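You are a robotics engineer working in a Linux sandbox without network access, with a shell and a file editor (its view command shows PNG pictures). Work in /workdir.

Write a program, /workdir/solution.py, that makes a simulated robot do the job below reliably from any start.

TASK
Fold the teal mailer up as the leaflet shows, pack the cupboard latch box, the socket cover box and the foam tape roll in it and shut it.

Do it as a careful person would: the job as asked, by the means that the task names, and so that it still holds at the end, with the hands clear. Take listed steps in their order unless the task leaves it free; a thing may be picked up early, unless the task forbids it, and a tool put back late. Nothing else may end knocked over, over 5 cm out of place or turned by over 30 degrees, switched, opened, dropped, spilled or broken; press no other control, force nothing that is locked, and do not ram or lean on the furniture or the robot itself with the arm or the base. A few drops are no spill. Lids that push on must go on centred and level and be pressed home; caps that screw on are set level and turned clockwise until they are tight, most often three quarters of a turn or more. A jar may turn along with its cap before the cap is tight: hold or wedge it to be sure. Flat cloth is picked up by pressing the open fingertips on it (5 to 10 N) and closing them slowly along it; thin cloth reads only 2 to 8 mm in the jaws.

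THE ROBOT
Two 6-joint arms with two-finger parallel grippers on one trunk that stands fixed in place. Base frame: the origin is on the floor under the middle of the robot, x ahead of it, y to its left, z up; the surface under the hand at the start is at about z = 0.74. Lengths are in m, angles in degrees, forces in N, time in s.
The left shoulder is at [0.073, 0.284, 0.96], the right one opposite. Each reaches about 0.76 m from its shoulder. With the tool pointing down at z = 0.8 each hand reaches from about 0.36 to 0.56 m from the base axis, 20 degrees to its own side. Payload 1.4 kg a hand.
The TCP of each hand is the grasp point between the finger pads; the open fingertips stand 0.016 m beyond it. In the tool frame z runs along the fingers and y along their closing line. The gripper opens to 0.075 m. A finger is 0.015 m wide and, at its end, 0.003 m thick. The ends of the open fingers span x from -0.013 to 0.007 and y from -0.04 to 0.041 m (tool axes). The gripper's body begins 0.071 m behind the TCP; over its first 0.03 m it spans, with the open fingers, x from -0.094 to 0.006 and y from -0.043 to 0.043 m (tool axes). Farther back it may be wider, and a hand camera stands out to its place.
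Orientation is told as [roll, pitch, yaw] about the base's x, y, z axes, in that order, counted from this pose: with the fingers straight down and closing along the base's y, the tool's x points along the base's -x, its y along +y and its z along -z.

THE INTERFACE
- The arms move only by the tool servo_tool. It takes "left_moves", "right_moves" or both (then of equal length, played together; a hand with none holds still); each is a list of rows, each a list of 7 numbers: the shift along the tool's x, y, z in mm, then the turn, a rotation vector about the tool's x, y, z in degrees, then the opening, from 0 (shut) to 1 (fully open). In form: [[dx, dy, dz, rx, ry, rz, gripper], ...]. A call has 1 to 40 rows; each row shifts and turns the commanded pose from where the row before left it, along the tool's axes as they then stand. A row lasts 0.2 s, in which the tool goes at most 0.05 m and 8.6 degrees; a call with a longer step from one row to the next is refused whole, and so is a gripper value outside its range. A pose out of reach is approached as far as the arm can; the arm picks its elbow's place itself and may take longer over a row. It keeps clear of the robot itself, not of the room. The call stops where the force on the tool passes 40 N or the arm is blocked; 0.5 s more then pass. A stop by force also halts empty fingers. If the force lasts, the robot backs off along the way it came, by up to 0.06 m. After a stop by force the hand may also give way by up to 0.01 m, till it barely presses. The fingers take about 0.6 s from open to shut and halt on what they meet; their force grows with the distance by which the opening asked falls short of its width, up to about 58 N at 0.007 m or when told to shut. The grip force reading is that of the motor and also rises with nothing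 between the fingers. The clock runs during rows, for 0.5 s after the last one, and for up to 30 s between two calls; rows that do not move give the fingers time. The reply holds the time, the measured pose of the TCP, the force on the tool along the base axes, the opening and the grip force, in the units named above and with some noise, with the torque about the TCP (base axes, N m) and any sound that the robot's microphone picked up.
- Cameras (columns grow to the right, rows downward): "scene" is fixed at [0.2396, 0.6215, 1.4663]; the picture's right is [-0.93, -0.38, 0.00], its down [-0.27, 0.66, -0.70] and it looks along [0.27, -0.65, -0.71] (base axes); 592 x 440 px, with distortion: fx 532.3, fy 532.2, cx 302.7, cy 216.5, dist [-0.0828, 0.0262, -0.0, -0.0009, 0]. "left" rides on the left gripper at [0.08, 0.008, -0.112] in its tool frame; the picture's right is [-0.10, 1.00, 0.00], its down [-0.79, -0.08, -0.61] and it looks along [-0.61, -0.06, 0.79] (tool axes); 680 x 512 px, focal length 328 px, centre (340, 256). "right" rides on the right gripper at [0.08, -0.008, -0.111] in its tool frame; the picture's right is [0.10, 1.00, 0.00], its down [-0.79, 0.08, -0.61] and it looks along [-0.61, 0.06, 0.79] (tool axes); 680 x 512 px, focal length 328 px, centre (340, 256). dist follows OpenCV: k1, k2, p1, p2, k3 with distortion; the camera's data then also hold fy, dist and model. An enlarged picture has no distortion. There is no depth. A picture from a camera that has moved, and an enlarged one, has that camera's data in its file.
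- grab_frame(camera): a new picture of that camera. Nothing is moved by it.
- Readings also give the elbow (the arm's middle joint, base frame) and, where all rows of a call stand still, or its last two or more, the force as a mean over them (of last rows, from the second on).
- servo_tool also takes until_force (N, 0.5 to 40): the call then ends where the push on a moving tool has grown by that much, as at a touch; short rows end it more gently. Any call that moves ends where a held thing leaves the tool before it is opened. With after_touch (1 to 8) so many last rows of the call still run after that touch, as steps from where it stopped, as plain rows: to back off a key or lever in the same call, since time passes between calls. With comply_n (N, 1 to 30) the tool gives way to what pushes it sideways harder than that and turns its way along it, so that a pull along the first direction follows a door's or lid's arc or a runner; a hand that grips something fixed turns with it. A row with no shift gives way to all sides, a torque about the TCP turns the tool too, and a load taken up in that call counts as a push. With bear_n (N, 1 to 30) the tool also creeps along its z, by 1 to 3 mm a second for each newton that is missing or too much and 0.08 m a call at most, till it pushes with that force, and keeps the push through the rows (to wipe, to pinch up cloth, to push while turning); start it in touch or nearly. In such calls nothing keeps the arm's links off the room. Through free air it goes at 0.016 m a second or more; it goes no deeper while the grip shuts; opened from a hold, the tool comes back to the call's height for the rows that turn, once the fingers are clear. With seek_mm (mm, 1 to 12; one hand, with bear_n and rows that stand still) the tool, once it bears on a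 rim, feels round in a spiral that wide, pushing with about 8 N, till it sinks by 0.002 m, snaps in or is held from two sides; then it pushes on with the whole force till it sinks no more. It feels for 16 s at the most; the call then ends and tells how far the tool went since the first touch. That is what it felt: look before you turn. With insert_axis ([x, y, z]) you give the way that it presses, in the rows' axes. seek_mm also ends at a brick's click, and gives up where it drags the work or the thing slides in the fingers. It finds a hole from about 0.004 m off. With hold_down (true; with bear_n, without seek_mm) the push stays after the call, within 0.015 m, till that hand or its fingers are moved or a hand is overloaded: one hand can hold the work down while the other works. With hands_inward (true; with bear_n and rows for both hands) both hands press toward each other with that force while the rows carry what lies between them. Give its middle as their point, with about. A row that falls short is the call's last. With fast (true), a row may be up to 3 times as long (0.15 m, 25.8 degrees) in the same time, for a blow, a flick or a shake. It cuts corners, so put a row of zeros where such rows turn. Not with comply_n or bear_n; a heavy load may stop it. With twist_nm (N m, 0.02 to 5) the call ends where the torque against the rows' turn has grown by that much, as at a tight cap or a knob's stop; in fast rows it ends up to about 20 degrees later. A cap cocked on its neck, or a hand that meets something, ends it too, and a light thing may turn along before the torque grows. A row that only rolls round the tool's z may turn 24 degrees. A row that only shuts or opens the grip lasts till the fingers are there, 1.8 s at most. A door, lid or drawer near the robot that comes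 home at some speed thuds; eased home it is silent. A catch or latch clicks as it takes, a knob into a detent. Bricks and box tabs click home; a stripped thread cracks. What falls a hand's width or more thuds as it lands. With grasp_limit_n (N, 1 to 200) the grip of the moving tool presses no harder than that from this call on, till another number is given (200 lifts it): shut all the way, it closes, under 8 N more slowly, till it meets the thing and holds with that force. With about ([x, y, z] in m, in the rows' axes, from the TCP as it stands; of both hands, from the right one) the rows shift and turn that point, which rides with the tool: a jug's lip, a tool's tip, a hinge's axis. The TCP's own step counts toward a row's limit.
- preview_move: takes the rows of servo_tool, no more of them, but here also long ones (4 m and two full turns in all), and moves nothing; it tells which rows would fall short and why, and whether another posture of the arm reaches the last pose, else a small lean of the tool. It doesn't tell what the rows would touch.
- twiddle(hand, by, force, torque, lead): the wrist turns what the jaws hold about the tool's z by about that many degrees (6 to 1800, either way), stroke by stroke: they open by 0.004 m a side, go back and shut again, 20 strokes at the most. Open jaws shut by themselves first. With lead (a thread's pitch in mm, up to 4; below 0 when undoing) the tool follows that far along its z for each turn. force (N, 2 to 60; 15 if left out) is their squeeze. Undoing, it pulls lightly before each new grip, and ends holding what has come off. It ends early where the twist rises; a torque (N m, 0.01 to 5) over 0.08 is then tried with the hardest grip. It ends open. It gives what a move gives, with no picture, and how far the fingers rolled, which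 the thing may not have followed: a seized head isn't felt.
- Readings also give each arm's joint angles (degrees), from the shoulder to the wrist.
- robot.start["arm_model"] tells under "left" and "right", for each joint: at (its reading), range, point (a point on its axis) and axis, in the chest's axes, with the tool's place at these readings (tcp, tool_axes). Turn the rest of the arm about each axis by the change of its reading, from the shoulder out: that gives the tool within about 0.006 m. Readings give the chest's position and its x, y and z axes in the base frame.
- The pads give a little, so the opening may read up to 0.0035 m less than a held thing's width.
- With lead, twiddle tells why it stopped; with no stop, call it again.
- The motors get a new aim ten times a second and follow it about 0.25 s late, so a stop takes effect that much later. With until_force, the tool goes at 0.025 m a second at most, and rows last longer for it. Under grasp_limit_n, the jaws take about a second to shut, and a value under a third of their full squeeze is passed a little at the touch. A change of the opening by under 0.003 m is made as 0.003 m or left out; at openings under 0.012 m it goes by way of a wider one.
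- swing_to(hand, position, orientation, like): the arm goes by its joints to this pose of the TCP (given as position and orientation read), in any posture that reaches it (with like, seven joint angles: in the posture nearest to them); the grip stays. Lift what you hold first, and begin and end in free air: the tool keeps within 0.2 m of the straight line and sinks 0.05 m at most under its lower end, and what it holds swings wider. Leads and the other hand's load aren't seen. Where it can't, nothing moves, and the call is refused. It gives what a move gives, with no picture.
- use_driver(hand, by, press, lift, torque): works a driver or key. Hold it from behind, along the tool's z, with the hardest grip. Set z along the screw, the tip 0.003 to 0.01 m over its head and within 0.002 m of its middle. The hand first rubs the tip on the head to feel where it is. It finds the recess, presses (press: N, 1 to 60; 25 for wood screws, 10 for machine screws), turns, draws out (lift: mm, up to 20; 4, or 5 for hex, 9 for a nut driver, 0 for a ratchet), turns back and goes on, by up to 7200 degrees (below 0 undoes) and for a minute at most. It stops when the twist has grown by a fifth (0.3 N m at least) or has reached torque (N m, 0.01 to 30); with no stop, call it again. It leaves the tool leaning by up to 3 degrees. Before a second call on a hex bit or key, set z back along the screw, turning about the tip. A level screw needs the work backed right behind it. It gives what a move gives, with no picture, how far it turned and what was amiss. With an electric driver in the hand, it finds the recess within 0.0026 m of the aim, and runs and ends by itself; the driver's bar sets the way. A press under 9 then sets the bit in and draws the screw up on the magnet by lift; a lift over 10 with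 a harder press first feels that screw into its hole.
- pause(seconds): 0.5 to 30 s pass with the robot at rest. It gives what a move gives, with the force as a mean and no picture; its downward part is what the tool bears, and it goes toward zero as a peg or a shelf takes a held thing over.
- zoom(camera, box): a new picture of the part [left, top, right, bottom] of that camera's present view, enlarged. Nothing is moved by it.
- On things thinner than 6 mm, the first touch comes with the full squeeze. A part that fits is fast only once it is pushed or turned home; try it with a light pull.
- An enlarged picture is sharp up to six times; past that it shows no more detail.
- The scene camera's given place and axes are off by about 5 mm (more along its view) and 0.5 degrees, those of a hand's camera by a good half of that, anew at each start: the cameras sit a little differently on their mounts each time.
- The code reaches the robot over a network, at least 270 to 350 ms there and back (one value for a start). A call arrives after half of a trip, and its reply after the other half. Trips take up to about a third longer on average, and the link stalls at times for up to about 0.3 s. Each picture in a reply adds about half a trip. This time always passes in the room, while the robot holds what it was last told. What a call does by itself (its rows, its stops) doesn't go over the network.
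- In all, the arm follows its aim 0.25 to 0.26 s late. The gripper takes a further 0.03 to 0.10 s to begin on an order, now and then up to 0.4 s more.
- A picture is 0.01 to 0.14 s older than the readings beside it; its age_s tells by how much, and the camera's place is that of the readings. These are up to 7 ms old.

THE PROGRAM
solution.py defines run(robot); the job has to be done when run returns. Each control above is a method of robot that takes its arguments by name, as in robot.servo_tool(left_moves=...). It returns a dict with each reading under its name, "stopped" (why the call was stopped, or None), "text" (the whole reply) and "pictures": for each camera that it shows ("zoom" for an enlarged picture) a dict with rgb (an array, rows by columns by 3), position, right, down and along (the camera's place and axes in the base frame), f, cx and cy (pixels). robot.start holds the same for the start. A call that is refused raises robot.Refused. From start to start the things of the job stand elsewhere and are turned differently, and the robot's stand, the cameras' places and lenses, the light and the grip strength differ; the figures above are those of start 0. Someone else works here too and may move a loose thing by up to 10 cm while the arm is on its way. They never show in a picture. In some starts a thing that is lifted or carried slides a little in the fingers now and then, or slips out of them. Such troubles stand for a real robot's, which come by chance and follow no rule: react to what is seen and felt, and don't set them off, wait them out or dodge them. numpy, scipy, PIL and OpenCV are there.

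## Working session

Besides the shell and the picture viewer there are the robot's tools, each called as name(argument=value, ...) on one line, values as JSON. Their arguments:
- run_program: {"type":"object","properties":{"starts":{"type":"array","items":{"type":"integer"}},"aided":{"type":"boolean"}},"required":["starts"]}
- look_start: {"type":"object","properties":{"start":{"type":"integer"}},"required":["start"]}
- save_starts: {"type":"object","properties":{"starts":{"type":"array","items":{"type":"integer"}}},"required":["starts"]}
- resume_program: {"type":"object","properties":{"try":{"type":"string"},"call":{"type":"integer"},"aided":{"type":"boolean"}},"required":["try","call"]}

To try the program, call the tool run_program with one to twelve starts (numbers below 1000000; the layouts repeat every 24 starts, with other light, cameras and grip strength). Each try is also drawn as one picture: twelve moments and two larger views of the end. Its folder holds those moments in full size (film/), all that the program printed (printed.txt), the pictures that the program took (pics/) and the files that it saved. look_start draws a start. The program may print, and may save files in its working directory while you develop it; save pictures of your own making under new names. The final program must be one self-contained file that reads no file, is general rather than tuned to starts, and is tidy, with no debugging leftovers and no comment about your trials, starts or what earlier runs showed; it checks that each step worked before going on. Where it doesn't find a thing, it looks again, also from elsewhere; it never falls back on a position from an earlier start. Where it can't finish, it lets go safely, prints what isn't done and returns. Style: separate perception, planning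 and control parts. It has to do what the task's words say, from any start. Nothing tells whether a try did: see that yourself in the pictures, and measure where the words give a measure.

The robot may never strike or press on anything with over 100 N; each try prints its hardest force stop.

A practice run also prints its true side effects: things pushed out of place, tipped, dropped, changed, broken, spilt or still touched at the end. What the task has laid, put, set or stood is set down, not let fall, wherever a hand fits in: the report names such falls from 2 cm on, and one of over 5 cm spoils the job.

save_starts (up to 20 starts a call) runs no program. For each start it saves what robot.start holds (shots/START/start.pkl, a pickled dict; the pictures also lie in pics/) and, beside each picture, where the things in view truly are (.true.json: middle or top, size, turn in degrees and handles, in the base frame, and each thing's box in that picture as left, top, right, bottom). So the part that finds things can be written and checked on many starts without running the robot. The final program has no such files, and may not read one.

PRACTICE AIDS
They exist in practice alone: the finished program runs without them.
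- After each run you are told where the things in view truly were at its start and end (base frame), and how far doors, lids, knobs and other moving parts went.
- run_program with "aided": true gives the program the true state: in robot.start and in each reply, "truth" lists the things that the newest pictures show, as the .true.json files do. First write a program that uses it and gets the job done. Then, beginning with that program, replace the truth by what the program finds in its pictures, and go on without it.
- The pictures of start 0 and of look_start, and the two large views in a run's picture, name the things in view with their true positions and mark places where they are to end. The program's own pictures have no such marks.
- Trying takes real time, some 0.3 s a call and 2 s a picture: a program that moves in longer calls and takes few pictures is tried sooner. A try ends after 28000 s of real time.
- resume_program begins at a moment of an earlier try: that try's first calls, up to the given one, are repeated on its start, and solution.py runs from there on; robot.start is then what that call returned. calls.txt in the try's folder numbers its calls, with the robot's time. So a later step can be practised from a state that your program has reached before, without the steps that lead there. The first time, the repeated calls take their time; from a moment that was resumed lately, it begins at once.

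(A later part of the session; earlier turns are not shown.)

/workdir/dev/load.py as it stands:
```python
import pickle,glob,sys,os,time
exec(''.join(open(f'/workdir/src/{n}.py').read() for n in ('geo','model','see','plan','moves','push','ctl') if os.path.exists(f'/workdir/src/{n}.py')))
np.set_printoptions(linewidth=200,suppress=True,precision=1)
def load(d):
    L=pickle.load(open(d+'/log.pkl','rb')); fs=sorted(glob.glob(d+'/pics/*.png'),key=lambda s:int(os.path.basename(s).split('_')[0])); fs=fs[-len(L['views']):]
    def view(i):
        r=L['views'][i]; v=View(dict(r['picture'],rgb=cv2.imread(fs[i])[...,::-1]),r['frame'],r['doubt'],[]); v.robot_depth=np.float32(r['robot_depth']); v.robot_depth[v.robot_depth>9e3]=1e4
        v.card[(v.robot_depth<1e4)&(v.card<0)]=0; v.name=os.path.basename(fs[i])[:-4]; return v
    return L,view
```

```bash
cd /workdir; sed -n 451,920p src/job.py
```

```text
    def pack(self):
        """The things are stacked in the middle, where the wings and the flap will not meet them."""
        self.bench.clear()
        for item in self.items[len(self.packed):]:
            level = CARD + sum(thing.size[2] for thing in self.packed)
            for _ in range(4):
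                try:
                    self.bench.centre()
                    self.put_in(item, level)
                except Trouble:
                    self.empty_hands(item)
                    self.bench.recover()
                if self.is_inside(item, level):
                    break
                self.survey.search(item)
            else:
                raise Trouble(f"could not pack the {item.name}")
            self.packed.append(item)


class Folder:
    """The leaflet's steps up to the open tray."""

    def __init__(self, bench):
        self.bench, self.rig, self.room = bench, bench.rig, bench.room
        self.overfolded = set()

    @property
    def mailer(self):
        return self.room.mailer

    @property
    def lid_hand(self):
        """The hand on the lid's side while the mailer lies sideways."""
        return "left" if wrap(self.mailer["yaw"]) > 0 else "right"

    def lay_sideways(self):
        """With the lid to one side, each hand has room behind one of the long walls."""
        bench, planner = self.bench, DragPlanner(self.rig.arms, self.room.table, self.room.items)

        def arrived():
            return off_sideways(self.mailer["x"] + 1j * self.mailer["y"], self.mailer["yaw"], self.room.table) < 1

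        def drag(_):
            for hand, path, expected in planner.next_drags(self.mailer.place):
                with suppress(OutOfReach):
                    bench.clear(other(hand))
                    self.rig.travel(hand, path[0], 0)
                    self.rig.move({hand: path[1:]}, step=13)
                    self.room.mailer = self.mailer.at(expected)
                    return bench.look(hand)
            raise Trouble("no part of the blank is within reach")

        bench.clear()
        bench.look("left", least=3)
        bench.ensure("turn the blank", arrived, drag, tries=20)

    def edge_height(self, name, point):
        return on_panel(self.mailer, name, (*point, 0))[0][2]

    def raise_front(self):
        bench, holder = self.bench, self.lid_hand
        hand = other(holder)

        def advance(attempt):
            bench.hold(holder, "from the lid's side")
            if self.mailer["front"] < 4:
                way_in, lift, way_out = lift_front(-30 - 8 * (attempt % 3))
                bench.approach(hand, way_in[0])
                bench.play({hand: way_in}, step=20)
                bench.expect({"front": (0, 9, 35)})
                bench.play({hand: lift, holder: [stay(0, 0, -24)] * 3 + [stay(-9, 0, -24)]}, step=6)
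                bench.play({hand: way_out, holder: [stay(0, 0, -18)]}, step=12)
            else:
                hook, (fold, way_out) = hook_front(), fold_front()
                bench.go(hand, hook[0])
                bench.expect({"front": (0, 77, 100)})
                bench.play({hand: hook}, step=10)
                bench.play({hand: fold}, step=12)
                self.rig.wait(6)
                bench.play({hand: way_out}, step=18)
            bench.look(hand)

        bench.ensure("raise the front wall", lambda: self.mailer["front"] > 58, advance, tries=8)

    def work_place(self, y, yaw):
        """As far out as the hands like it, if the table's edge and the leaflet allow."""
        table, reaches = self.room.table, np.arange(WORK_X, 369, -5)
        free = [x for x in reaches if table.leaflet_distance(np.array([x, y, TABLE_Z])) > STRIP_END + 25]
        return on_table(max(table.front + 68, free[0] if free else reaches[-1]), y, yaw)

    def raise_back(self):
        bench, hand = self.bench, self.lid_hand
        bench.carry(self.work_place(-30 * SIDES[hand], 93 * SIDES[hand]), 30, 7)

        def advance(attempt):
            bench.hold(other(hand), "from the front")
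            if self.edge_height("flap", (LID_END, 0)) < 11:
                way_in, lift, way_out = lift_lid(-10 + 12 * (attempt % 3))
                bench.approach(hand, way_in[0])
                bench.play({hand: way_in}, step=20)
                bench.expect({"back": (0, 4, 25), "lid": (0, 2, 25)})
                bench.play({hand: lift}, step=8, rest=3)
                bench.play({hand: way_out}, step=18)
            else:
                if self.mailer["back"] < 30:
                    swing, way_out = swing_lid()
                    bench.go(hand, swing[0])
                    bench.expect({"back": (0, 45, 90), "lid": (-5, 9, 70), "flap": (-5, 0, 25)})
                    bench.play({hand: swing}, step=16, rest=10)
                    bench.play({hand: way_out}, step=20)
                fold, way_out = fold_back()
                bench.go(hand, fold[0])
                bench.expect({"back": (0, 58, 90)})
                bench.play({hand: fold}, step=12)
                self.rig.wait(6)
                bench.play({hand: way_out}, step=14)
            bench.look(hand)

        bench.ensure("raise the back wall", lambda: self.mailer["back"] > 48, advance, tries=8)

    def set_wall(self, wall, hand, yaw):
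        """Bend a wall far enough over that it springs back to nearly upright."""
        bench, hands = self.bench, (hand, other(hand))
        way_in, both, alone, way_out = (dict(zip(hands, part)) for part in overfold(yaw, 161))

        def bend(_):
            bench.carry(self.work_place(-30 * SIDES[self.lid_hand], 93 * SIDES[self.lid_hand]), 50, 12)
            for each in hands:
                if gap(self.rig[each].aim, bench.placed(each, way_in[each][0]).tool)[0] > 30:
                    bench.go(each, way_in[each][0]._replace(tool=backed(way_in[each][0].tool, 50)))
            bench.play(way_in, step=20)
            bench.expect({"back": (50, 84, 100), "front": (50, 84 if wall == "front" else 78, 100)})
            bench.creased.update(f"{side} {wall} ear" for side in SIDES)
            bench.play(both, step=10)
            bench.play(alone, step=8)
            self.rig.wait(8)
            bench.play(way_out, step=12)
            self.overfolded.add(wall)
            bench.look(hand, least=3)

        bench.ensure(f"set the {wall} wall upright", lambda: wall in self.overfolded and self.mailer[wall] > 79, bend, tries=4)

    def set_walls(self):
        self.set_wall("back", self.lid_hand, BACK)
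        self.set_wall("front", other(self.lid_hand), FRONT)
        for hand in HANDS:
            self.rig.move({hand: [backed(self.rig[hand].aim, 50)]})

    def face_robot(self):
        self.bench.carry(self.work_place(0, 0), 20, 10)
        self.bench.carry(on_table(WORK_X, 0, 0), 10, 3)

    def fold_ears(self, hands=HANDS[::-1]):
        """An ear that stands out ever so little catches the side wall, so each has to stay a little too far in."""
        bench = self.bench
        for hand, wall in product(hands, ("front", "back")):
            name = f"{hand} {wall} ear"

            def fold(attempt):
                top = (151 if wall == "front" else 159) + 4 * attempt
                bench.centre()
                bench.hold(other(hand), "inside")
                bench.approach(hand, fold_ear(self.mailer, wall, top)[0][0])
                way_in, sweep, way_out = fold_ear(self.mailer, wall, top)
                bench.play({hand: way_in}, step=25)
                bench.expect({name: (-25, 97, 125), wall: (50, self.mailer[wall] - 5, 95)})
                bench.play({hand: sweep}, step=10)
                self.rig.wait(8)
                bench.play({hand: way_out})
                bench.look(hand)

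            bench.ensure(f"fold the {name} in", lambda: self.mailer[name] > 93, fold)

    def straighten_walls(self, hand):
        """The ears of a wall that leans outward stand too high for the side wall's top to close over them."""
        bench = self.bench
        for wall, least in product(("back", "front"), (82, 78, 75)):
            if self.mailer[wall] < least:
                bench.hold(other(hand), "inside", 22)
                way_in, nudge, way_out = straighten(self.mailer, wall)
                bench.go(hand, way_in[0])
                bench.play({hand: way_in[1:]}, step=25)
                bench.expect({wall: (50, 84, 100)})
                bench.play({hand: nudge}, step=8, rest=12)
                bench.play({hand: way_out})
                bench.look(hand)


class SideWall:
    """One side wall goes up, and its top and inner wall are rolled in until their two tabs click into the slots."""

    def __init__(self, folder, hand):
        self.folder, self.bench, self.rig, self.hand, self.stays = folder, folder.bench, folder.rig, hand, False
        self.outer, self.top, self.inner = (f"{hand} {part}" for part in ("outer", "top", "inner"))

    @property
    def mailer(self):
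        return self.bench.mailer

    @property
    def rolled(self):
        return self.mailer[self.top] + self.mailer[self.inner]

    @property
    def slope(self):
        """Of the strip's free edge over its hinge on the base."""
        _, out, height = on_panel(self.mailer, self.inner, (0, SIDES[self.hand] * STRIP_END, 0))[0]
        return np.degrees(np.arctan2(height, abs(out) - HALF_Y))

    def stands(self):
        """Only tabs that have entered their slots keep a rolled wall from springing back."""
        return self.rolled > 160 and self.mailer[self.outer] > 80

    def locked(self):
        """Both tabs were heard, or the wall stood before it was pressed home once more and stands still."""
        return self.rig.clicks >= 2 or self.stays

    def lift(self, attempt):
        bench, hand = self.bench, self.hand
        way_in, lift, way_out = lift_strip((0, 12, -12)[attempt % 3])
        bench.hold(other(hand), "inside")
        bench.approach(hand, way_in[0])
        bench.play({hand: way_in}, step=20)
        bench.expect({self.outer: (0, 1, 30), self.inner: (0, 15, 30)})
        bench.play({hand: lift}, step=8, rest=10)
        bench.play({hand: way_out}, step=18)

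    def swing(self):
        bench, hand = self.bench, self.hand
        bench.hold(other(hand), "inside", 20)
        way_in, swing, way_out = swing_strip(self.slope)
        bench.go(hand, way_in[0])
        bench.expect({self.outer: (0, 38, 75)})
        bench.play({hand: way_in}, step=10)
        self.rig.grip(hand, 0, 25)
        bench.play({hand: swing}, step=12, rest=10)
        bench.play({hand: way_out}, step=15)

    def coax(self):
        """Tabs that drag on the base are eased over it by a light pinch that slides upward."""
        bench, hand, arm = self.bench, self.hand, self.rig[self.hand]
        for _ in range(3):
            if arm.width > 14 and not self.locked():
                self.rig.grip(hand, arm.width + 4)
                bench.play({hand: [press_strip(arm.opening, above=8)]}, step=6)
                self.rig.grip(hand, 6, 8)
                bench.play({hand: [press_strip(6, above=32)]}, step=4, rest=3)

    def press(self, opening, squeeze, force):
        self.rig.grip(self.hand, opening, squeeze)
        self.bench.play({self.hand: [press_strip(opening, force)]}, step=6, rest=4)

    def seat(self):
        """The jaws squeeze and give way under the palm's pressure until the tabs find their slots; a last press levels the top."""
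        for opening, squeeze, force in ((3, 8, 26), (12, 8, 26), (3, 16, 26), (12, 16, 26), (3, 60, 26), (12, 60, 26),
                                        (12, 60, 0), (3, 12, 28), (3, 60, 28), (14, 60, 28)):
            if not self.locked():
                self.press(opening, squeeze, force)
        if self.locked():
            self.press(12, 8, 24)
        self.bench.play({self.hand: [press_strip(self.rig[self.hand].opening)]})

    def lock(self, rounds):
        for _ in range(rounds):
            self.coax()
            self.seat()
            if self.locked():
                break
        self.rig.grip(self.hand, 40)
        self.rig.move({self.hand: [backed(self.rig[self.hand].aim, 110)]}, step=15)

    def roll(self):
        bench, hand, rolled, outer, standing = self.bench, self.hand, self.rolled, self.mailer[self.outer], self.stands()
        if standing:
            way_in, roll = [moved_by(press_strip(45, above=above), (0, 14, 0)) for above in (85, 12)], []
        else:
            way_in, roll = (raise_strip if rolled < ROLLED_BEFORE else straddle_strip)(outer), roll_strip(rolled)
        bench.hold(other(hand), "inside", 20)
        bench.go(hand, way_in[0])
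        bench.expect({self.outer: (30, 88, 100), self.top: (10, 85, 110), self.inner: (20, 95, 110)})
        bench.play({hand: way_in}, step=14)
        bench.play({hand: roll + [press_strip(7, above=12)]}, step=7, rest=4)
        self.lock(1 if standing else 3)

    def make_way(self):
        """Ears that stand out and a lid whose wing leans over the side wall would stop the strip."""
        if self.mailer[self.outer] < 13 and self.rolled < 45:
            self.folder.fold_ears([self.hand])
            self.folder.straighten_walls(self.hand)
        back_is_locked = self.mailer[f"{other(self.hand)} outer"] > 80
        if back_is_locked and self.rolled < 160 and self.mailer["back"] + self.mailer["lid"] > 93.5:
            self.bench.hold(other(self.hand), "inside", 20)
            self.bench.lean_lid_back(self.hand, -4, 2)

    def advance(self, attempt):
        """The next piece of work, as the strip stands."""
        self.bench.centre()
        self.make_way()
        stood = self.stands()
        if self.slope < 4 and self.rolled < ROLLED_BEFORE:
            self.lift(attempt)
        elif self.mailer[self.outer] < 28 and self.rolled < ROLLED_BEFORE:
            self.swing()
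        else:
            self.roll()
        self.note_lock()
        self.bench.look(self.hand)
        self.stays = stood and self.stands()

    def note_lock(self):
        if self.locked():
            self.bench.settle([self.outer, self.top, self.inner, f"{self.hand} front ear", f"{self.hand} back ear"])

    def make(self):
        self.bench.ensure(f"lock the {self.hand} side wall", self.locked, self.advance, tries=7)
        self.note_lock()
        self.rig.clicks = 0


class Closer:
    """The leaflet's last two steps."""

    def __init__(self, bench):
        self.bench, self.rig, self.room = bench, bench.rig, bench.room

    @property
    def mailer(self):
        return self.room.mailer

    def fold_flap(self):
        bench = self.bench

        def fold(attempt):
            top = 108 + 6 * attempt
            bench.centre()
            bench.pinch("right", "lid", lid_pinch, 60, 95)
            bench.approach("left", moved_by(behind_flap(self.mailer, 0, 20), (0, 0, 40)))
            bench.play({"left": [moved_by(behind_flap(self.mailer, 0, off), (0, 0, 0)) for off in (20, 0)]})
            bench.expect({"flap": (0, 58, 100)})
            bench.press("left", [behind_flap(self.mailer, angle) for angle in np.linspace(15, top, 10)], 3.5, 9)
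            way_out = [moved_by(behind_flap(self.mailer, angle), (0, 0, 0)) for angle in (top - 15, top - 35, 40)]
            bench.play({"left": way_out + [moved_by(way_out[-1], (0, 90, 20))]})
            bench.look("left")

        bench.ensure("fold the tuck flap", lambda: self.mailer["flap"] > 48, fold)

    def fold_wings(self):
        bench = self.bench
        for hand in HANDS:
            name = f"{hand} wing"

            def fold(attempt):
                bench.centre()
                if hand == "left":
                    bench.pinch("right", "lid", lid_pinch, 60, 95)
                else:
                    bench.pinch("left", "flap", flap_pinch, 40, 60, down=6)
                bench.approach(hand, fold_wing(self.mailer, 168)[0][0])
                way_in, sweep, way_out = fold_wing(self.mailer, 168 + 3 * attempt)
                bench.play({hand: way_in})
                bench.expect({name: (0, 99, 130)})
                bench.play({hand: sweep}, step=8)
                self.rig.wait(7)
                bench.play({hand: way_out}, step=12)
                bench.look(hand)

            bench.ensure(f"fold the {name}", lambda: self.mailer[name] > 91, fold)

    def press_lid(self, hand, radius, angles):
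        bench = self.bench
        bench.expect({"lid": (30, 88, 95), "flap": (40, 90, 110), "left wing": (40, 92, 110), "right wing": (40, 92, 110)})
        bench.press(hand, [on_lid(self.mailer, angle, radius) for angle in angles], 3, 12, slack=3)
        self.rig.wait(10)
        tool = self.rig[hand].aim
        self.rig.move({hand: [tool, shifted(tool, (0, 0, 15)), shifted(tool, (0, 0, 70))]}, step=8)

    def tuck(self, hand):
        """The jaws keep the flap bent sharply inward while they bring the lid down, so that it passes the front wall."""
        bench = self.bench
        bench.approach(hand, moved_by(astride_lid(self.mailer, self.mailer["lid"], self.mailer["flap"], 0, 60), (0, 0, 20)))
        mailer, lid, flap = self.mailer, self.mailer["lid"], self.mailer["flap"]
        bench.expect({"lid": (0, 50, 95), "flap": (30, 65, 110)})
        bench.play({hand: [astride_lid(mailer, lid, angle, force, 55)
                           for angle, force in zip(np.linspace(flap, 114, 6), np.linspace(0, 5.5, 6))]}, step=6, rest=2)
        path = [astride_lid(mailer, angle, 114, 5.5) for angle in (12, 20, 28, 34, 40, 45, 50, 54, 58, 62) if angle > lid]
        bench.play({hand: path}, step=5, rest=1)
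        rear = apply(inverse(lid_frame(mailer, 62)) @ path[-1].tool, (0, path[-1].opening / 2, TIP))[2] - WALL - CARD / 2
        self.press_lid(hand, rear, (64, 68, 73, 78, 84, 90))

    def is_tucked(self):
        """Whether the flap's edge and both wings are inside the walls."""
        edge = on_panel(self.mailer, "flap", (LID_END, 0, 0))[0]
        return edge[0] > -HALF_X - 8 and edge[2] < WALL and all(self.mailer[f"{side} wing"] > 78 for side in SIDES)

    def shut(self):
        bench, hand = self.bench, "right"

        def advance(_):
            if self.mailer["lid"] < 32:
                self.fold_flap()
                self.fold_wings()
            bench.centre()
            bench.hold("left", "on the side wall")
            if self.mailer["lid"] < 32:
                self.tuck(hand)
            elif self.is_tucked():
                bench.approach(hand, moved_by(on_lid(self.mailer, self.mailer["lid"], 85), (0, 0, 30)))
                self.press_lid(hand, 85, np.linspace(self.mailer["lid"], 90, 4))
            else:
                bench.lean_lid_back(hand, -12, 18)
            bench.look(hand, least=3)

        bench.ensure("shut the lid", lambda: self.mailer["lid"] > 84 and self.is_tucked(), advance, tries=7)
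        bench.clear()


class Job:
    def __init__(self, robot):
        self.rig = Rig(robot, Room())
        self.survey, self.bench = Survey(self.rig), Bench(self.rig)
        self.handler, self.folder, self.closer = Handler(self.bench, self.survey), Folder(self.bench), Closer(self.bench)

    def steps(self):
        survey, handler, folder, closer = self.survey, self.handler, self.folder, self.closer
        return [("find the mailer", survey.calibrate),
                ("find the things", survey.map_table),
                ("set the things aside", handler.clear_table),
                ("lay the blank sideways", folder.lay_sideways),
                ("raise the front wall", folder.raise_front),
                ("raise the back wall", folder.raise_back),
                ("set both walls upright", folder.set_walls),
                ("turn the mailer to the front", folder.face_robot),
                ("fold the four ears in", folder.fold_ears),
                ("roll the left side wall", SideWall(folder, "left").make),
                ("roll the right side wall", SideWall(folder, "right").make),
                ("pack the things", handler.pack),
                ("fold the tuck flap", closer.fold_flap),
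                ("fold the lid's wings", closer.fold_wings),
                ("shut the lid", closer.shut)]

    def attempt(self, step):
        """A step that has given up gets one more chance from a fresh look."""
        try:
            step()
        except Trouble:
            self.bench.back_off()
            if self.rig.room.table:
                self.bench.recover()
            step()

    def carry_out(self):
        steps = self.steps()
        for index, (_, step) in enumerate(steps):
            try:
                self.attempt(step)
            except Trouble as trouble:
                self.bench.back_off()
                print(f"Stopped: {trouble}. Not done: {'; '.join(what for what, _ in steps[index:])}.")
                return
        print("The mailer is folded, packed and shut.")


def run(robot):
    Job(robot).carry_out()
```

```bash
cd /workdir; python3 -m pyflakes --version 2>/dev/null; cat dev/c.py | head -30; for s in 91 95; do echo == $s; cut -c1-220 runs/076_start$s/log.txt | head -60; done
```

```text
"""python3 dev/c.py RUN a b : calls with forces and command-read gaps"""
import sys; exec(open('/workdir/dev/load.py').read())
L=pickle.load(open(glob.glob(f'/workdir/runs/{sys.argv[1]}')[0]+'/log.pkl','rb'))
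for n,c in L['calls'].items():
    if int(sys.argv[2])<=n<=int(sys.argv[3]):
        r=c['reply']; a=c['args']; s=f"{n} t{r['time']:.0f} "+' '.join(f"{k[0]}{len(v)}" if k.endswith('moves') else f'{k}={v}' for k,v in a.items())
        for h in HANDS:
            m=c['arms'][h]; R=pose(Rotation.from_euler('xyz',r[h+'_orientation'],degrees=True).as_matrix()@FINGERS_DOWN,1000*np.array(r[h+'_position'])+m['shift'])
            s+=f" | {h[0]} F{np.array(r[h+'_wrist_force']).round()}={np.linalg.norm(r[h+'_wrist_force']):.0f} P{np.linalg.norm(m['push']):.0f} d{(m['command'][:3,3]-R[:3,3]).round()} {gap(m['command'],R)[1]:.0f}° w{1000*r[h+'_width']:.0f}"
        print(s.replace('.',' ').replace('   ',' ').replace('  ',' '),*(['TEXT',r['text']] if len(sys.argv)>4 else []))
== 91
0 == 0 find the mailer
103 CK 1 70
103 blank err [2.5, -0.3, 0.0]
103 == 1 find the things
132 CK 2 90
132 == 2 set the things aside
134 sight v28 cupboa True [440. 412.] 25 err [-3.  5.] -1 z 0.749
137 sight v29 cupboa True [441. 413.] 26 err [-2.  6.] 0 z 0.749
142   grip left 47.3
152 sight v30 cupboa True [385. 490.] -1 err [-4.  4.] -1 z 0.749
156 sight v31 foam t True [ 500. -358.] 0 err [ 4. -4.] 0 z 0.748
158 sight v32 foam t True [ 498. -358.] 0 err [ 2. -4.] 0 z 0.748
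164   grip right 51.0
173 sight v33 foam t True [ 386. -488.] 0 err [-2. -5.] 0 z 0.748
179 sight v34 socket True [ 646. -249.] 131 err [12. -4.] 2 z 0.748
183 sight v35 socket True [ 645. -251.] 130 err [11. -6.] 1 z 0.748
186 sight v36 socket True [ 642. -252.] 128 err [ 8. -7.] -1 z 0.748
191   grip right 50.7
198   anchor 147 r False [8.2 1.1] -> [7.7 1.1] False
204 sight v37 socket True [ 504. -490.] -180 err [ 1. -8.] -1 z 0.748
205 CK 3 154
205 == 3 lay the blank sideways
213 look#0 n159 l3 0.1s [366. -62.   1.] 
224 look#1 n165 l2 0.1s [408. -67. -13.] 
236 look#2 n171 l2 0.2s [460.  31. -30.] 
251 look#3 n179 r2 0.1s [475. 103. -49.]  ERR x=7 y=8
264 look#4 n185 r2 0.2s [431.  77. -64.] 
277 look#5 n191 r2 0.1s [404.  25. -72.] 
288 look#6 n197 r2 0.1s [381.   2. -80.] 
291 CK 4 198
291 == 4 raise the front wall
294 look#7 n201 r1 0.0s [383.   6. -80.] 
304 look#8 n208 l1 0.0s [379.   7. -80.] 
309   ~ 212 stopped in row 10 (right hand): the force on the tool passed its limit at 40 N (the readings are from after the stop); the commanded pose is now the measured one
309 TROUBLE 212 stopped in row 10 (right hand): the force on the tool passed its limit at 40 N
318   anchor 220 l True [6.5 1.7] -> [2.4 0.6] False
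321   lag 222 r at [ 60. -52. 105.] short by [-4.  6. 10.]
325   anchor 225 r True [4.2 2.8] -> [1.  0.2] False
325 look#9 n228 l3 0.3s [379.   6. -80.] front=0
330 look#10 n231 r1 0.0s [383.   7. -80.] 
337   lag 235 r at [ 12. -25.   2.] short by [-3.  9.  3.]
340 look#11 n238 l1 0.0s [380.   7. -80.] 
348   lag 242 l at [-89. -38.  44.] short by [-82. -24. -35.]
352 look#12 n246 l2 0.2s [382.   8. -80.] front=0
355   lag 248 r at [ 13. -24.   2.] short by [-3.  9.  3.]
357 look#13 n251 l1 0.0s [382.   7. -80.] 
366   lag 255 l at [-89. -46.  44.] short by [-85. -24. -37.]
370 look#14 n259 l2 0.2s [382.   8. -80.] front=0
372   lag 261 r at [ 13. -25.   2.] short by [-2. 10.  3.]
375 look#15 n264 l1 0.0s [380.   7. -80.] 
383   lag 268 l at [-89. -30.  44.] short by [-77. -20. -30.]
387 look#16 n272 l2 0.1s [382.   8. -80.] front=3
390   lag 274 r at [ 13. -24.   2.] short by [-3.  9.  3.]
392 look#17 n277 l1 0.0s [383.   7. -80.] 
404 look#18 n285 l2 0.2s [382.   8. -80.] front=17
407   lag 287 r at [ 13. -25.   2.] short by [-3.  9.  3.]
431 look#19 n298 l2 0.2s [382.   7. -80.] front=74
434 CK 5 299
434 == 5 raise the back wall
443 look#20 n306 l1 0.0s [382.   7. -80.] 
== 95
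0 == 0 find the mailer
105 CK 1 70
105 blank err [1.8, -0.8, -0.2]
105 == 1 find the things
134 CK 2 90
134 == 2 set the things aside
137 sight v28 cupboa True [385. 374.] 54 err [-4.  3.] -1 z 0.749
140 sight v29 cupboa True [385. 374.] 54 err [-4.  3.] -1 z 0.749
145   grip left 47.6
156 sight v30 cupboa True [387. 490.] 0 err [-4.  4.] -1 z 0.749
161 sight v31 foam t True [ 524. -365.] 0 err [ 1. -3.] 0 z 0.748
163 sight v32 foam t True [ 590. -400.] 0 err [-2. -6.] 0 z 0.748
168 sight v33 foam t True [ 593. -400.] 0 err [ 1. -7.] 0 z 0.748
171 sight v34 foam t True [ 592. -400.] 0 err [ 0. -6.] 0 z 0.748
176   grip right 51.1
187 sight v35 foam t True [ 385. -444.] 0 err [ 0. -5.] 0 z 0.748
196 sight v36 socket True [ 253. -245.] 110 err [-2.  1.] 0 z 0.748
199 sight v37 socket True [ 252. -243.] 112 err [-3.  3.] 2 z 0.748
199   preview 145 right hand would fall short: row 3, 4 (row 3: the arm would meet the robot's body; short by 0.006 m and 0.0 degrees; no clear posture reaches the last
199 TROUBLE 145 the right arm would meet the robot or a joint's end
231 sight v43 socket True [ 253. -246.] 110 err [-2.  0.] 0 z 0.748
234 sight v44 socket True [ 253. -246.] 110 err [-2.  0.] 0 z 0.748
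239   grip right 50.4
252 sight v45 socket True [ 266. -446.] 2 err [-4. -5.] 2 z 0.748
254 CK 3 181
254 == 3 lay the blank sideways
261 look#0 n186 l3 0.1s [396. -22.   2.] 
273 look#1 n192 l2 0.1s [342. -30.  18.] 
288 look#2 n200 r2 0.1s [422. -37.  40.] 
302   ~ 206 stopped in row 28 (left hand): the force on the tool passed its limit at 40 N (the readings are from after the stop); the commanded pose is now the measured one
302 TROUBLE 206 stopped in row 28 (left hand): the force on the tool passed its limit at 40 N
309   anchor 213 l True [5.1 0.5] -> [1.4 0.2] False
309 look#3 n216 l3 0.3s [364. -34.  65.] 
315   anchor 219 r True [1.9 0.4] -> [2.  0.4] False
322 look#4 n223 r2 0.1s [400. -25.  76.] 
325 CK 4 224
325 == 4 raise the front wall
331 look#5 n229 l1 0.0s [399. -24.  76.] 
341 look#6 n236 r1 0.0s [398. -24.  76.] 
349   lag 240 r at [-89.  30.  44.] short by [ 5. -0.  8.]
353 look#7 n244 r2 0.2s [400. -27.  76.] front=6 ERR y=-4
380 look#8 n257 r2 0.2s [402. -26.  76.] front=75
382 CK 5 258
382 == 5 raise the back wall
392 look#9 n265 r1 0.1s [400. -24.  76.] 
399   grip right 2.4
406 look#10 n275 r2 0.1s [407. -28.  92.] 
409 look#11 n279 r2 0.1s [407. -26.  93.] 
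419 look#12 n286 l1 0.0s [402. -27.  92.] 
433 look#13 n294 l2 0.5s [403. -27.  93.] back=-0 lid=8
477 look#14 n313 l3 1.8s [407. -27.  92.] back=61 lid=-1 flap=-1
480 CK 6 314
480 == 6 set both walls upright
502   lag 326 l at [-1. 10. 19.] short by [-6. -0. -9.]
515 look#15 n332 l3 0.7s [408. -37.  92.] back=84 front=77 ERR LBE=7
540 look#16 n344 r3 0.5s [408. -23.  92.] back=84 front=87 ERR LBE=7 LFE=8 RFE=6
546 CK 7 349
546 == 7 turn the mailer to the front
554 look#17 n354 r1 0.0s [405. -19.  92.]  ERR LFE=8 RFE=6 LBE=6
561   grip right 2.8
```

```bash
cd /workdir; python3 dev/c.py 076_start95 204 208 t | cut -c1-900; echo; python3 dev/c.py 076_start91 211 213 t | cut -c1-900; sed -n 200,210p runs/076_start95/calls.txt | cut -c1-300
```

```text
204 t295 l9 | l F[-15 6 -0 ]=16 P0 d[-0 -1 -2 ] 1° w0 | r F[2 0 0 ]=2 P0 d[-2 -1 -1 ] 0° w0 TEXT time: 295.2
left_position: [0.4882, 0.1622, 0.8089]
left_orientation: [0.5, 0.9, -31.0]
left_wrist_force: [-15.1, 6.2, -0.3]
left_torque: [-0.04, -0.05, -0.01]
left_width: 0.0
left_grip_force: 41.6
left_joint angles: [19.2, 59.6, 0.0, 54.5, 66.7, 90.7, -11.8]
left_elbow: [0.2941, 0.2179, 1.094]
right_position: [0.348, -0.3057, 0.9316]
right_orientation: [1.2, 0.8, 1.6]
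right_wrist_force: [1.5, 0.2, 0.2]
right_torque: [0.01, 0.0, -0.01]
right_width: 0.0
right_grip_force: 41.9
right_joint angles: [-1.3, 14.8, 0.0, 99.0, 67.1, 88.8, -2.9]
right_elbow: [0.1469, -0.3021, 1.215]
left joints allow a turn about the tool's z of: [100.0, -130.0]
chest position: [-0.0001, 0.0, 0.9601]
chest axes: [[1.0, 0.0, 0.0], [0.0, 1.0, 0.0], [0.0, 0.0, 1.0]]
206 t302 l36 | l F[-4 3 2 ]=5 P0 d[-16 -9 48 ] 2° w0 | r F[-0 0 0 ]=1 P0 d[-2 -2 -1 ] 0° w0 TEXT time: 301.9
left_position: [0.2932, 0.1677, 0.7571]
left_orientation: [-0.3, 2.8, -31.9]
left_wrist_force: [-4.1, 3.0, 1.6]
left_torque: [-0.04, -0.06, -0.04]
left_width: 0.0
left_grip_force: 0.1
left_joint angles: [29.8, 31.5, 0.0, 121.2, 30.1, 89.8, -2.1]
left_elbow: [0.197, 0.2219, 1.1849]
right_position: [0.3478, -0.305, 0.9316]
right_orientation: [1.2, 0.9, 1.7]
right_wrist_force: [-0.5, 0.1, 0.1]
right_torque: [-0.02, 0.04, 0.0]
right_width: 0.0
right_grip_force: 42.0
right_joint angles: [-1.3, 14.8, 0.0, 99.0, 67.1, 88.8, -2.9]
right_elbow: [0.1469, -0.3021, 1.215]
left joints allow a turn about the tool's z of: [120.0, -120.0]
chest position: [-0.0001, 0.0, 0.9601]
chest axes: [[1.0, 0.0, 0.0], [0.0, 1.0, 0.0], [0.0, 0.0, 1.0]]
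stops so far: 1, the hardest at 40 N
stopped in row 28 (left hand): the force on the tool passed its limit at 40 N (the readings are from after the stop); the commanded pose is now the measured one
208 t303 l1 | l F[-0 1 0 ]=1 P0 d[-0 0 -0 ] 0° w0 | r F[-0 1 0 ]=1 P0 d[-0 0 -0 ] 0° w0 TEXT time: 303.3
left_position: [0.2935, 0.1675, 0.7571]
left_orientation: [-0.4, 2.7, -31.8]
left_wrist_force: [-0.4, 1.0, 0.5]
left_mean force: [-0.47, 0.58, 0.16]
left_torque: [-0.05, 0.02, 0.0]
left_width: 0.0
left_grip_force: 0.0
left_joint angles: [29.7, 31.5, 0.0, 121.2, 30.0, 89.7, -2.1]
left_elbow: [0.197, 0.2219, 1.1849]
right_position: [0.348, -0.3051, 0.9317]
right_orientation: [1.2, 0.8, 1.6]
right_wrist_force: [-0.3, 0.8, 0.0]
right_mean force: [-0.02, -0.03, -0.07]
right_torque: [0.02, 0.0, -0.04]
right_width: 0.0
right_grip_force: 41.7
right_joint angles: [-1.3, 14.8, 0.0, 99.0, 67.1, 88.8, -2.9]
right_elbow: [0.1469, -0.3021, 1.215]
left joints allow a turn about the tool's z of: [120.0, -120.0]
chest position: [-0.0001, 0.0, 0.9601]
chest axes: [[1.0, 0.0, 0.0], [0.0, 1.0, 0.0], [0.0, 0.0, 1.0]]
stops so far: 1, the hardest at 40 N

212 t309 l23 r23 | l F[ 1 -0 3 ]=3 P17 d[ 37 -96 81 ] 21° w40 | r F[0 1 1 ]=1 P26 d[-54 -39 -62 ] 14° w0 TEXT time: 309.4
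left_position: [0.3272, 0.1073, 0.764]
left_orientation: [-15.2, -1.7, 10.5]
left_wrist_force: [0.8, -0.1, 3.1]
left_torque: [0.15, 0.15, 0.05]
left_width: 0.0401
left_grip_force: 0.2
left_joint angles: [25.5, 29.8, 0.0, 123.0, 16.8, 78.7, 36.8]
left_elbow: [0.1959, 0.2351, 1.189]
right_position: [0.3496, 0.0061, 0.7767]
right_orientation: [35.0, -14.7, -1.4]
right_wrist_force: [0.4, 0.6, 1.2]
right_torque: [0.19, 0.02, -0.03]
right_width: 0.0
right_grip_force: 0.0
right_joint angles: [35.5, 33.6, 0.0, 121.9, -8.3, 70.5, 38.1]
right_elbow: [0.195, -0.2038, 1.1802]
left joints allow a turn about the tool's z of: [160.0, -80.0]
right joints allow a turn about the tool's z of: [80.0, -160.0]
chest position: [-0.0001, -0.0001, 0.96]
chest axes: [[1.0, -0.0001, 0.0001], [0.0001, 1.0, 0.0], [-0.0001, 0.0, 1.0]]
stops so far: 1, the hardest at 40 N
stopped in row 10 (right hand): the force on the tool passed its limit at 40 N (the readings are from after the stop); the commanded pose is now the measured one
200 288.4 s zoom
201 289.1 s preview_move
202 292.2 s servo_tool
203 292.6 s preview_move
204 295.2 s servo_tool
205 295.6 s preview_move
206 301.9 s servo_tool
207 302.3 s preview_move
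208 303.3 s servo_tool
209 303.8 s preview_move
210 305.6 s servo_tool
```

```bash
cd /workdir; for s in 89 83 26 76; do echo == $s; grep -n -B3 -A8 TROUBLE runs/076_start$s/log.txt | cut -c1-200 | head -90; done
```

```text
== 89
50-458 look#15 n299 r3 1.6s [363.  31. -83.]  ERR lid=-6 flap=-8 back=-38 LFE=4 RFE=9 RBE=10 y=6
51-466   lag 303 r at [-55. -28.  43.] short by [ 18.  -3. -26.]
52-469   grip right 0.0
53:502 TROUBLE 321 the mailer is not to be made out
54-509 look#17 n326 l3 0.9s [333.  46. -71.]  ERR flap=-8 RBE=5 RFE=5
55-515 look#18 n329 l1 0.1s [333.  42. -70.]  ERR RFE=5 RBE=6 flap=-7
56-521   grip left 2.5
57-528 look#19 n339 l2 0.1s [359.  14. -25.] 
58-537 look#20 n343 l2 0.1s [360.  15. -25.]  ERR RFE=4
59-544   grip left 2.5
60-550 look#21 n353 l2 0.1s [372.   0.  -0.]  ERR RFE=4
61-553 look#22 n357 l2 0.1s [371.   0.   0.]  ERR RFE=4
--
83-733 look#36 n462 l1 0.1s [401.   4.   0.] 
84-746 look#37 n470 l2 0.7s [402.   4.   1.] LO=-0 LI=9 ERR LI=7 LT=-6
85-758   ~ 477 stopped in row 1 (right hand): the force on the tool passed its limit at 40 N (the readings are from after the stop); the commanded pose is now the measured one
86:758 TROUBLE 477 stopped in row 1 (right hand): the force on the tool passed its limit at 40 N
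87-762   grip left 2.3
88-772 look#38 n486 l2 0.2s [403.   0.   0.] LO=38 ERR LI=9 LT=-7
89-776   anchor 489 l True [6.8 0.6] -> [1.9 0.2] False
90-789   peek v113 n493 w=18.9/7 P=0 tip=[25. 83. 27.] LO=90.2 LT=71.8 LI=101.0 LFE=90.0 LBE=90.0 front=87.8 back=84.4
91-792   peek v114 n497 w=23.1/23 P=0 tip=[28. 85. 25.] LO=89.9 LT=69.2 LI=109.7 LFE=89.5 LBE=89.5 front=87.8 back=84.4
92-797   lag 501 l at [27. 92. 47.] short by [ 6.  2. 18.]
93-797   peek v115 n501 w=9.0/6 P=0 tip=[20. 90. 29.] LO=90.0 LT=67.0 LI=112.9 LFE=89.6 LBE=89.6 front=87.8 back=84.3
94-802   lag 505 l at [27. 93. 15.] short by [15.  1.  1.]
95-802   peek v116 n505 w=9.0/3 P=26 tip=[12. 92. 14.] LO=90.0 LT=70.1 LI=110.0 LFE=89.5 LBE=89.5 front=87.8 back=84.3
96-804   ~ 507 heard: click, click | stopped in row 1 (left hand): the force on the tool passed its limit at 40 N (the readings are from after the stop); the commanded pose is now the measured one
97:804 TROUBLE 507 stopped in row 1 (left hand): the force on the tool passed its limit at 40 N
98-813   lag 514 l at [27. 89. 15.] short by [16. -0.  8.]
99-816   lag 517 l at [27. 89. 15.] short by [14.  1.  7.]
100-824   lag 522 l at [-47.  89.  97.] short by [ 4. -4.  9.]
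101-824 look#39 n524 l2 0.1s [402.  -3.   1.] 
102-826 CK 10 525
103-826 == 10 roll the right side wall
104-830   lag 527 r at [-47. -51. 104.] short by [6. 5. 6.]
105-834   anchor 530 r True [6.5 3.6] -> [1.7 0.8] False
--
118-905   lag 576 r at [ 27. -92.  47.] short by [ 6. -1. 18.]
119-905   peek v127 n576 w=9.9/6 P=0 tip=[ 21. -91.  30.] RO=90.0 RT=69.3 RI=110.7 RFE=89.5 RBE=89.5 front=88.4 back=88.3
120-910   ~ 580 heard: click, click | stopped in row 8 (right hand): the force on the tool passed its limit at 40 N (the readings are from after the stop); the commanded pose is now the measured one
121:910 TROUBLE 580 stopped in row 8 (right hand): the force on the tool passed its limit at 40 N
122-919   anchor 588 r True [3.3 1.4] -> [1.5 0.4] False
123-922   lag 590 l at [-47.  51. 104.] short by [ 5. -5.  7.]
124-926   anchor 593 l True [4.5 2.9] -> [0.6 0.5] False
125-926 look#44 n596 l3 1.3s [395.  -6.  -1.] RO=90 RT=82 RI=97 ERR RT=7 RFE=11 RBE=9
126-930 CK 11 597
127-930 == 11 pack the things
128-935 look#45 n600 l1 0.1s [395.  -7.  -1.]  ERR RT=8
129-942   grip left 2.5
== 83
44-491 == 7 turn the mailer to the front
45-505   lag 301 r at [-53. -28. 118.] short by [  9. -11.   2.]
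46-506   anchor 302 r False [13.3  3. ] -> [8.5 2.3] False
47:533 TROUBLE 314 the mailer is not to be made out
48-540 look#15 n319 l3 0.4s [355. -34. -58.]  ERR RFE=11
49-550 look#16 n322 l1 0.0s [357. -31. -57.]  ERR RFE=11
50-557   grip left 2.5
51-564 look#17 n332 l2 0.1s [400.   1.  -1.]  ERR RFE=13
52-567 CK 8 333
53-567 == 8 fold the four ears in
54-571 look#18 n336 l1 0.1s [406.  -1.  -0.] 
55-579   lag 340 l at [ 7. 38.  2.] short by [ 7. -7.  6.]
--
73-738 look#30 n427 l1 0.1s [400.  -3.  -0.] 
74-752 look#31 n435 l2 0.7s [398.  -3.  -0.] LO=0 LI=14 ERR x=-5
75-764   ~ 442 stopped in row 1 (right hand): the force on the tool passed its limit at 40 N (the readings are from after the stop); the commanded pose is now the measured one
76:764 TROUBLE 442 stopped in row 1 (right hand): the force on the tool passed its limit at 40 N
77-769   grip left 2.5
78-779 look#32 n451 l2 0.2s [398.  -7.  -1.] LO=40
79-784   anchor 454 l True [3.5 0.6] -> [2.  0.4] False
80-796   peek v105 n458 w=13.6/7 P=0 tip=[22. 89. 25.] LO=90.0 LT=70.4 LI=109.6 LFE=89.5 LBE=89.5 front=88.1 back=84.4
81-802   lag 462 l at [27. 93. 15.] short by [ 9. -3.  1.]
82-802   peek v106 n462 w=8.7/3 P=26 tip=[18. 97. 14.] LO=90.0 LT=71.7 LI=108.4 LFE=89.5 LBE=89.5 front=88.1 back=84.4
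83-804   ~ 464 heard: click, click
84-806   lag 466 l at [27. 89. 15.] short by [ 9. -7.  3.]
== 26
99-833   lag 511 r at [ 27. -93.  15.] short by [14.  2. -3.]
100-833   peek v108 n511 w=8.6/3 P=26 tip=[ 13. -95.  19.] RO=90.1 RT=70.4 RI=109.6 RFE=89.7 RBE=89.7 front=88.6
101-835   ~ 513 heard: click, click | stopped in row 1 (right hand): the force on the tool passed its limit at 40 N (the readings are from after the stop); the commanded pose is now the measured one
102:835 TROUBLE 513 stopped in row 1 (right hand): the force on the tool passed its limit at 40 N
103-844   lag 520 r at [ 27. -89.  15.] short by [16.  6.  4.]
104-848   lag 523 r at [ 27. -89.  15.] short by [15.  5.  4.]
105-854   lag 528 r at [-47. -89.  97.] short by [4. 3. 8.]
106-854 look#37 n530 r2 0.1s [406.   1.   0.] 
107-857 CK 11 531
108-857 == 11 pack the things
109-860   lag 533 l at [-47.  51. 104.] short by [ 5. -4.  8.]
110-865   anchor 536 l True [3.9 3. ] -> [0.5 0.5] False
== 76
87-786   lag 472 l at [27. 93. 15.] short by [10.  1. -2.]
88-786   peek v105 n472 w=8.6/3 P=26 tip=[17. 92. 17.] LO=90.0 LT=73.4 LI=106.8 LFE=89.5 LBE=89.5 front=86.6 back=84.7
89-787   ~ 474 heard: click, click | stopped in row 1 (left hand): the force on the tool passed its limit at 40 N (the readings are from after the stop); the commanded pose is now the measured one
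90:787 TROUBLE 474 stopped in row 1 (left hand): the force on the tool passed its limit at 40 N
91-797   lag 481 l at [27. 89. 15.] short by [13. -3.  7.]
92-801   lag 484 l at [27. 89. 15.] short by [12. -2.  6.]
93-808   lag 489 l at [-47.  89.  97.] short by [ 5. -4.  8.]
94-808 look#35 n491 l2 0.1s [412.   1.  -1.] 
95-811 CK 10 492
96-811 == 10 roll the right side wall
97-814   lag 494 r at [-47. -51. 104.] short by [8. 4. 6.]
98-819   anchor 497 r True [5.2 3.6] -> [0.8 0.5] False
```

```bash
cd /workdir; sed -n 38,58p runs/076_start89/log.txt | cut -c1-220; python3 dev/c.py 076_start89 296 326 | cut -c1-200; echo; sed -n 36,52p runs/076_start83/log.txt | cut -c1-220;  python3 dev/c.py 076_start83 294 320 | cut -c1-200; ls runs/076_start89/ runs/076_start89/pics | head -40
```

```text
348 look#11 n241 r2 0.4s [390.  17. -99.] back=-0 lid=6
383 look#12 n257 r2 0.7s [391.  16. -98.] back=63 lid=-1 flap=-1
386 CK 6 258
386 == 6 set both walls upright
402   lag 268 r at [ -1. -10.  19.] short by [ -2.  -1. -13.]
415 look#13 n274 r3 0.7s [394.  25. -98.] back=85 front=76 ERR RBE=8
426   lag 280 l at [  1. -10.  19.] short by [ 9.  0. -7.]
439 look#14 n286 l3 0.7s [392.  11. -98.] back=85 front=88 ERR RBE=8 RFE=11 LFE=11
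445 CK 7 291
445 == 7 turn the mailer to the front
457   lag 295 r at [-52. -28. 118.] short by [ 7. -1. -7.]
458   anchor 296 r False [9.5 1.8] -> [9.4 1.9] False
458 look#15 n299 r3 1.6s [363.  31. -83.]  ERR lid=-6 flap=-8 back=-38 LFE=4 RFE=9 RBE=10 y=6
466   lag 303 r at [-55. -28.  43.] short by [ 18.  -3. -26.]
469   grip right 0.0
502 TROUBLE 321 the mailer is not to be made out
509 look#17 n326 l3 0.9s [333.  46. -71.]  ERR flap=-8 RBE=5 RFE=5
515 look#18 n329 l1 0.1s [333.  42. -70.]  ERR RFE=5 RBE=6 flap=-7
521   grip left 2.5
528 look#19 n339 l2 0.1s [359.  14. -25.] 
537 look#20 n343 l2 0.1s [360.  15. -25.]  ERR RFE=4
296 t458 hand=right position=[0 3696175173570636, 0 06740532784776661, 0 8738517475137935] orientation=[-0 08700701372957641, -1 0296010362771644, -6 44522885769213] like=[46 01786276906739, 62 159496
301 t463 r4 | l F[ 3 1 -0 ]=3 P0 d[ 1 -1 1 ] 1° w0 | r F[-11 -11 -3 ]=16 P0 d[-1 2 2 ] 0° w45
303 t466 r7 | l F[ 2 -0 0 ]=3 P0 d[ 1 -1 1 ] 1° w0 | r F[5 6 6 ]=9 P0 d[ -0 -17 -26 ] 5° w45
304 t469 r1 grasp_limit_n=15 | l F[ 1 1 -0 ]=1 P0 d[ 1 -1 1 ] 1° w0 | r F[ 0 -0 6 ]=6 P0 d[ 0 -9 -22 ] 3° w0
306 t475 r22 | l F[ 2 0 -1 ]=2 P0 d[ 1 -1 1 ] 1° w0 | r F[1 2 1 ]=2 P0 d[-0 0 0 ] 1° w0
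307 t477 r1 grasp_limit_n=200 | l F[ 2 1 -0 ]=2 P0 d[ 1 -1 1 ] 1° w0 | r F[ 0 -0 -1 ]=1 P0 d[1 1 0 ] 1° w40
309 t479 r4 | l F[2 1 0 ]=2 P0 d[ 1 -1 1 ] 1° w0 | r F[ 1 -1 -1 ]=2 P0 d[0 2 4 ] 1° w40
314 t485 r7 | l F[ 1 -0 -1 ]=1 P0 d[ 1 -1 1 ] 1° w0 | r F[-2 -9 0 ]=9 P0 d[-1 -0 -2 ] 1° w40
317 t491 r13 | l F[ 2 1 -0 ]=2 P0 d[ 1 -1 0 ] 1° w0 | r F[2 8 2 ]=8 P0 d[ 1 -0 0 ] 0° w40
320 t502 r32 | l F[ 1 0 -0 ]=1 P0 d[ 1 -1 0 ] 1° w0 | r F[-1 -5 -2 ]=5 P0 d[ 0 -0 1 ] 0° w40
323 t509 r19 | l F[ 1 -0 0 ]=1 P0 d[ 1 -1 0 ] 1° w0 | r F[-7 2 -2 ]=8 P0 d[0 1 1 ] 1° w40

421 look#11 n261 r3 1.9s [395.  35. -87.] back=62 lid=-1 flap=-1
423 CK 6 262
423 == 6 set both walls upright
446   lag 274 r at [ -1. -10.  19.] short by [ -8.   1. -10.]
459 look#12 n280 r3 0.6s [394.  46. -88.] back=85 front=78 ERR LBE=8
471   lag 286 l at [  1. -10.  19.] short by [  4.  -4. -12.]
484 look#13 n292 l3 0.6s [395.  32. -88.] back=85 front=88 ERR RFE=11 LBE=8 LFE=12
491 CK 7 297
491 == 7 turn the mailer to the front
505   lag 301 r at [-53. -28. 118.] short by [  9. -11.   2.]
506   anchor 302 r False [13.3  3. ] -> [8.5 2.3] False
533 TROUBLE 314 the mailer is not to be made out
540 look#15 n319 l3 0.4s [355. -34. -58.]  ERR RFE=11
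550 look#16 n322 l1 0.0s [357. -31. -57.]  ERR RFE=11
557   grip left 2.5
564 look#17 n332 l2 0.1s [400.   1.  -1.]  ERR RFE=13
567 CK 8 333
294 t488 l2 | l F[-5 -7 4 ]=9 P0 d[ 1 -1 -1 ] 0° w0 | r F[-1 -0 1 ]=1 P0 d[ 1 -2 0 ] 0° w0
296 t490 r2 | l F[-2 -2 1 ]=3 P0 d[ 1 -1 -2 ] 0° w0 | r F[-2 2 -2 ]=4 P0 d[ 3 -1 3 ] 1° w0
297 t491 seconds=0 5 | l F[-2 -2 1 ]=3 P0 d[ 1 -1 -2 ] 0° w0 | r F[-0 0 -2 ]=2 P0 d[ 3 -1 4 ] 1° w0
299 t495 l13 | l F[7 0 1 ]=7 P0 d[-2 -3 2 ] 0° w0 | r F[-0 -0 -1 ]=1 P0 d[ 3 -1 3 ] 1° w0
301 t505 r36 | l F[2 1 0 ]=2 P0 d[-2 -2 1 ] 0° w0 | r F[ 9 12 4 ]=15 P0 d[-10 -9 1 ] 3° w45
302 t506 hand=right position=[0 35843846635715354, 0 09668677525022838, 0 8766232801853192] orientation=[4 877031848078577, -1 125131647626417, 1 2503776600483445] like=[48 48118757004641, 64 26425383
307 t516 r20 | l F[ 2 -0 0 ]=2 P0 d[-2 -2 1 ] 0° w0 | r F[2 5 0 ]=6 P0 d[0 2 2 ] 1° w45
310 t525 r28 | l F[2 0 0 ]=2 P0 d[-2 -2 1 ] 0° w0 | r F[ 8 -5 -2 ]=10 P0 d[-1 1 0 ] 1° w44
313 t533 r22 | l F[1 0 0 ]=1 P0 d[-2 -2 1 ] 0° w0 | r F[-4 0 -1 ]=4 P0 d[-1 1 -1 ] 0° w44
316 t540 r14 | l F[ 2 0 -1 ]=2 P0 d[-1 -2 1 ] 0° w0 | r F[-1 2 -1 ]=2 P0 d[-1 -0 1 ] 1° w44
runs/076_start89/:
calls.txt
ck_1.pkl
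ck_10.pkl
ck_11.pkl
ck_12.pkl
ck_13.pkl
ck_14.pkl
ck_15.pkl
ck_2.pkl
ck_3.pkl
ck_4.pkl
ck_5.pkl
ck_6.pkl
ck_7.pkl
ck_8.pkl
ck_9.pkl
film
film.png
log.pkl
log.txt
pics
printed.txt
solution.py

runs/076_start89/pics:
000_left.json
000_left.png
000_right.json
000_right.png
000_scene.json
000_scene.png
006_scene.json
006_scene.png
009_left.json
009_left.png
014_left.json
014_left.png
017_left.json
017_left.png
```

```bash
cd /workdir; cat dev/load.py; cat dev/m.py; ls runs/076_start89/pics | grep png | awk -F_ '$1>=283 && $1<=330' | tr '\n' ' '; ls runs/076_start83/pics | grep png | awk -F_ '$1>=289 && $1<=320' | tr '\n' ' '
```

```text
import pickle,glob,sys,os,time
exec(''.join(open(f'/workdir/src/{n}.py').read() for n in ('geo','model','see','plan','moves','push','ctl') if os.path.exists(f'/workdir/src/{n}.py')))
np.set_printoptions(linewidth=200,suppress=True,precision=1)
def load(d):
    L=pickle.load(open(d+'/log.pkl','rb')); fs=sorted(glob.glob(d+'/pics/*.png'),key=lambda s:int(os.path.basename(s).split('_')[0])); fs=fs[-len(L['views']):]
    def view(i):
        r=L['views'][i]; v=View(dict(r['picture'],rgb=cv2.imread(fs[i])[...,::-1]),r['frame'],r['doubt'],[]); v.robot_depth=np.float32(r['robot_depth']); v.robot_depth[v.robot_depth>9e3]=1e4
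        v.card[(v.robot_depth<1e4)&(v.card<0)]=0; v.name=os.path.basename(fs[i])[:-4]; return v
    return L,view
"""montage: python3 dev/m.py RUN cols scale name..."""
import sys,glob,os
from PIL import Image,ImageDraw
run=sys.argv[1]
run=sorted(glob.glob('runs/*'),key=lambda s:int(os.path.basename(s).split('_')[0]))[-1] if run=='-' else glob.glob(f'runs/{run}*')[0]
cols=int(sys.argv[2]); sc=float(sys.argv[3])
fs=[]
for n in sys.argv[4:]:
    if ':' in n:
        a,b=n.split(':'); al=sorted(glob.glob(f'{run}/pics/*.png'),key=lambda s:int(os.path.basename(s).split('_')[0])); fs+=al[int(a) if a else None:int(b) if b else None]
    elif n.isdigit(): fs+=sorted(glob.glob(f'{run}/pics/{int(n):03d}_*.png'))
    else: fs+=sorted(glob.glob(f'{run}/{n}'))
ims=[Image.open(f).convert('RGB') for f in fs]
w=int(max(i.width for i in ims)*sc); h=int(max(i.height for i in ims)*sc)
out=Image.new('RGB',(w*cols,h*((len(ims)+cols-1)//cols)))
for k,(f,i) in enumerate(zip(fs,ims)):
    i=i.resize((int(i.width*sc),int(i.height*sc)),Image.LANCZOS).point(lambda v:int(255*(v/255)**0.75)); ImageDraw.Draw(i).text((3,3),os.path.basename(f)[:-4],fill='yellow'); out.paste(i,(w*(k%cols),h*(k//cols)))
out.save('dev/a.png'); print(run,len(fs))
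293_right.png 294_zoom.png 311_right.png 312_zoom.png 313_left.png 324_left.png 325_zoom.png 326_right.png 293_right.png 294_zoom.png 297_right.png 316_right.png 317_zoom.png 318_left.png 
```

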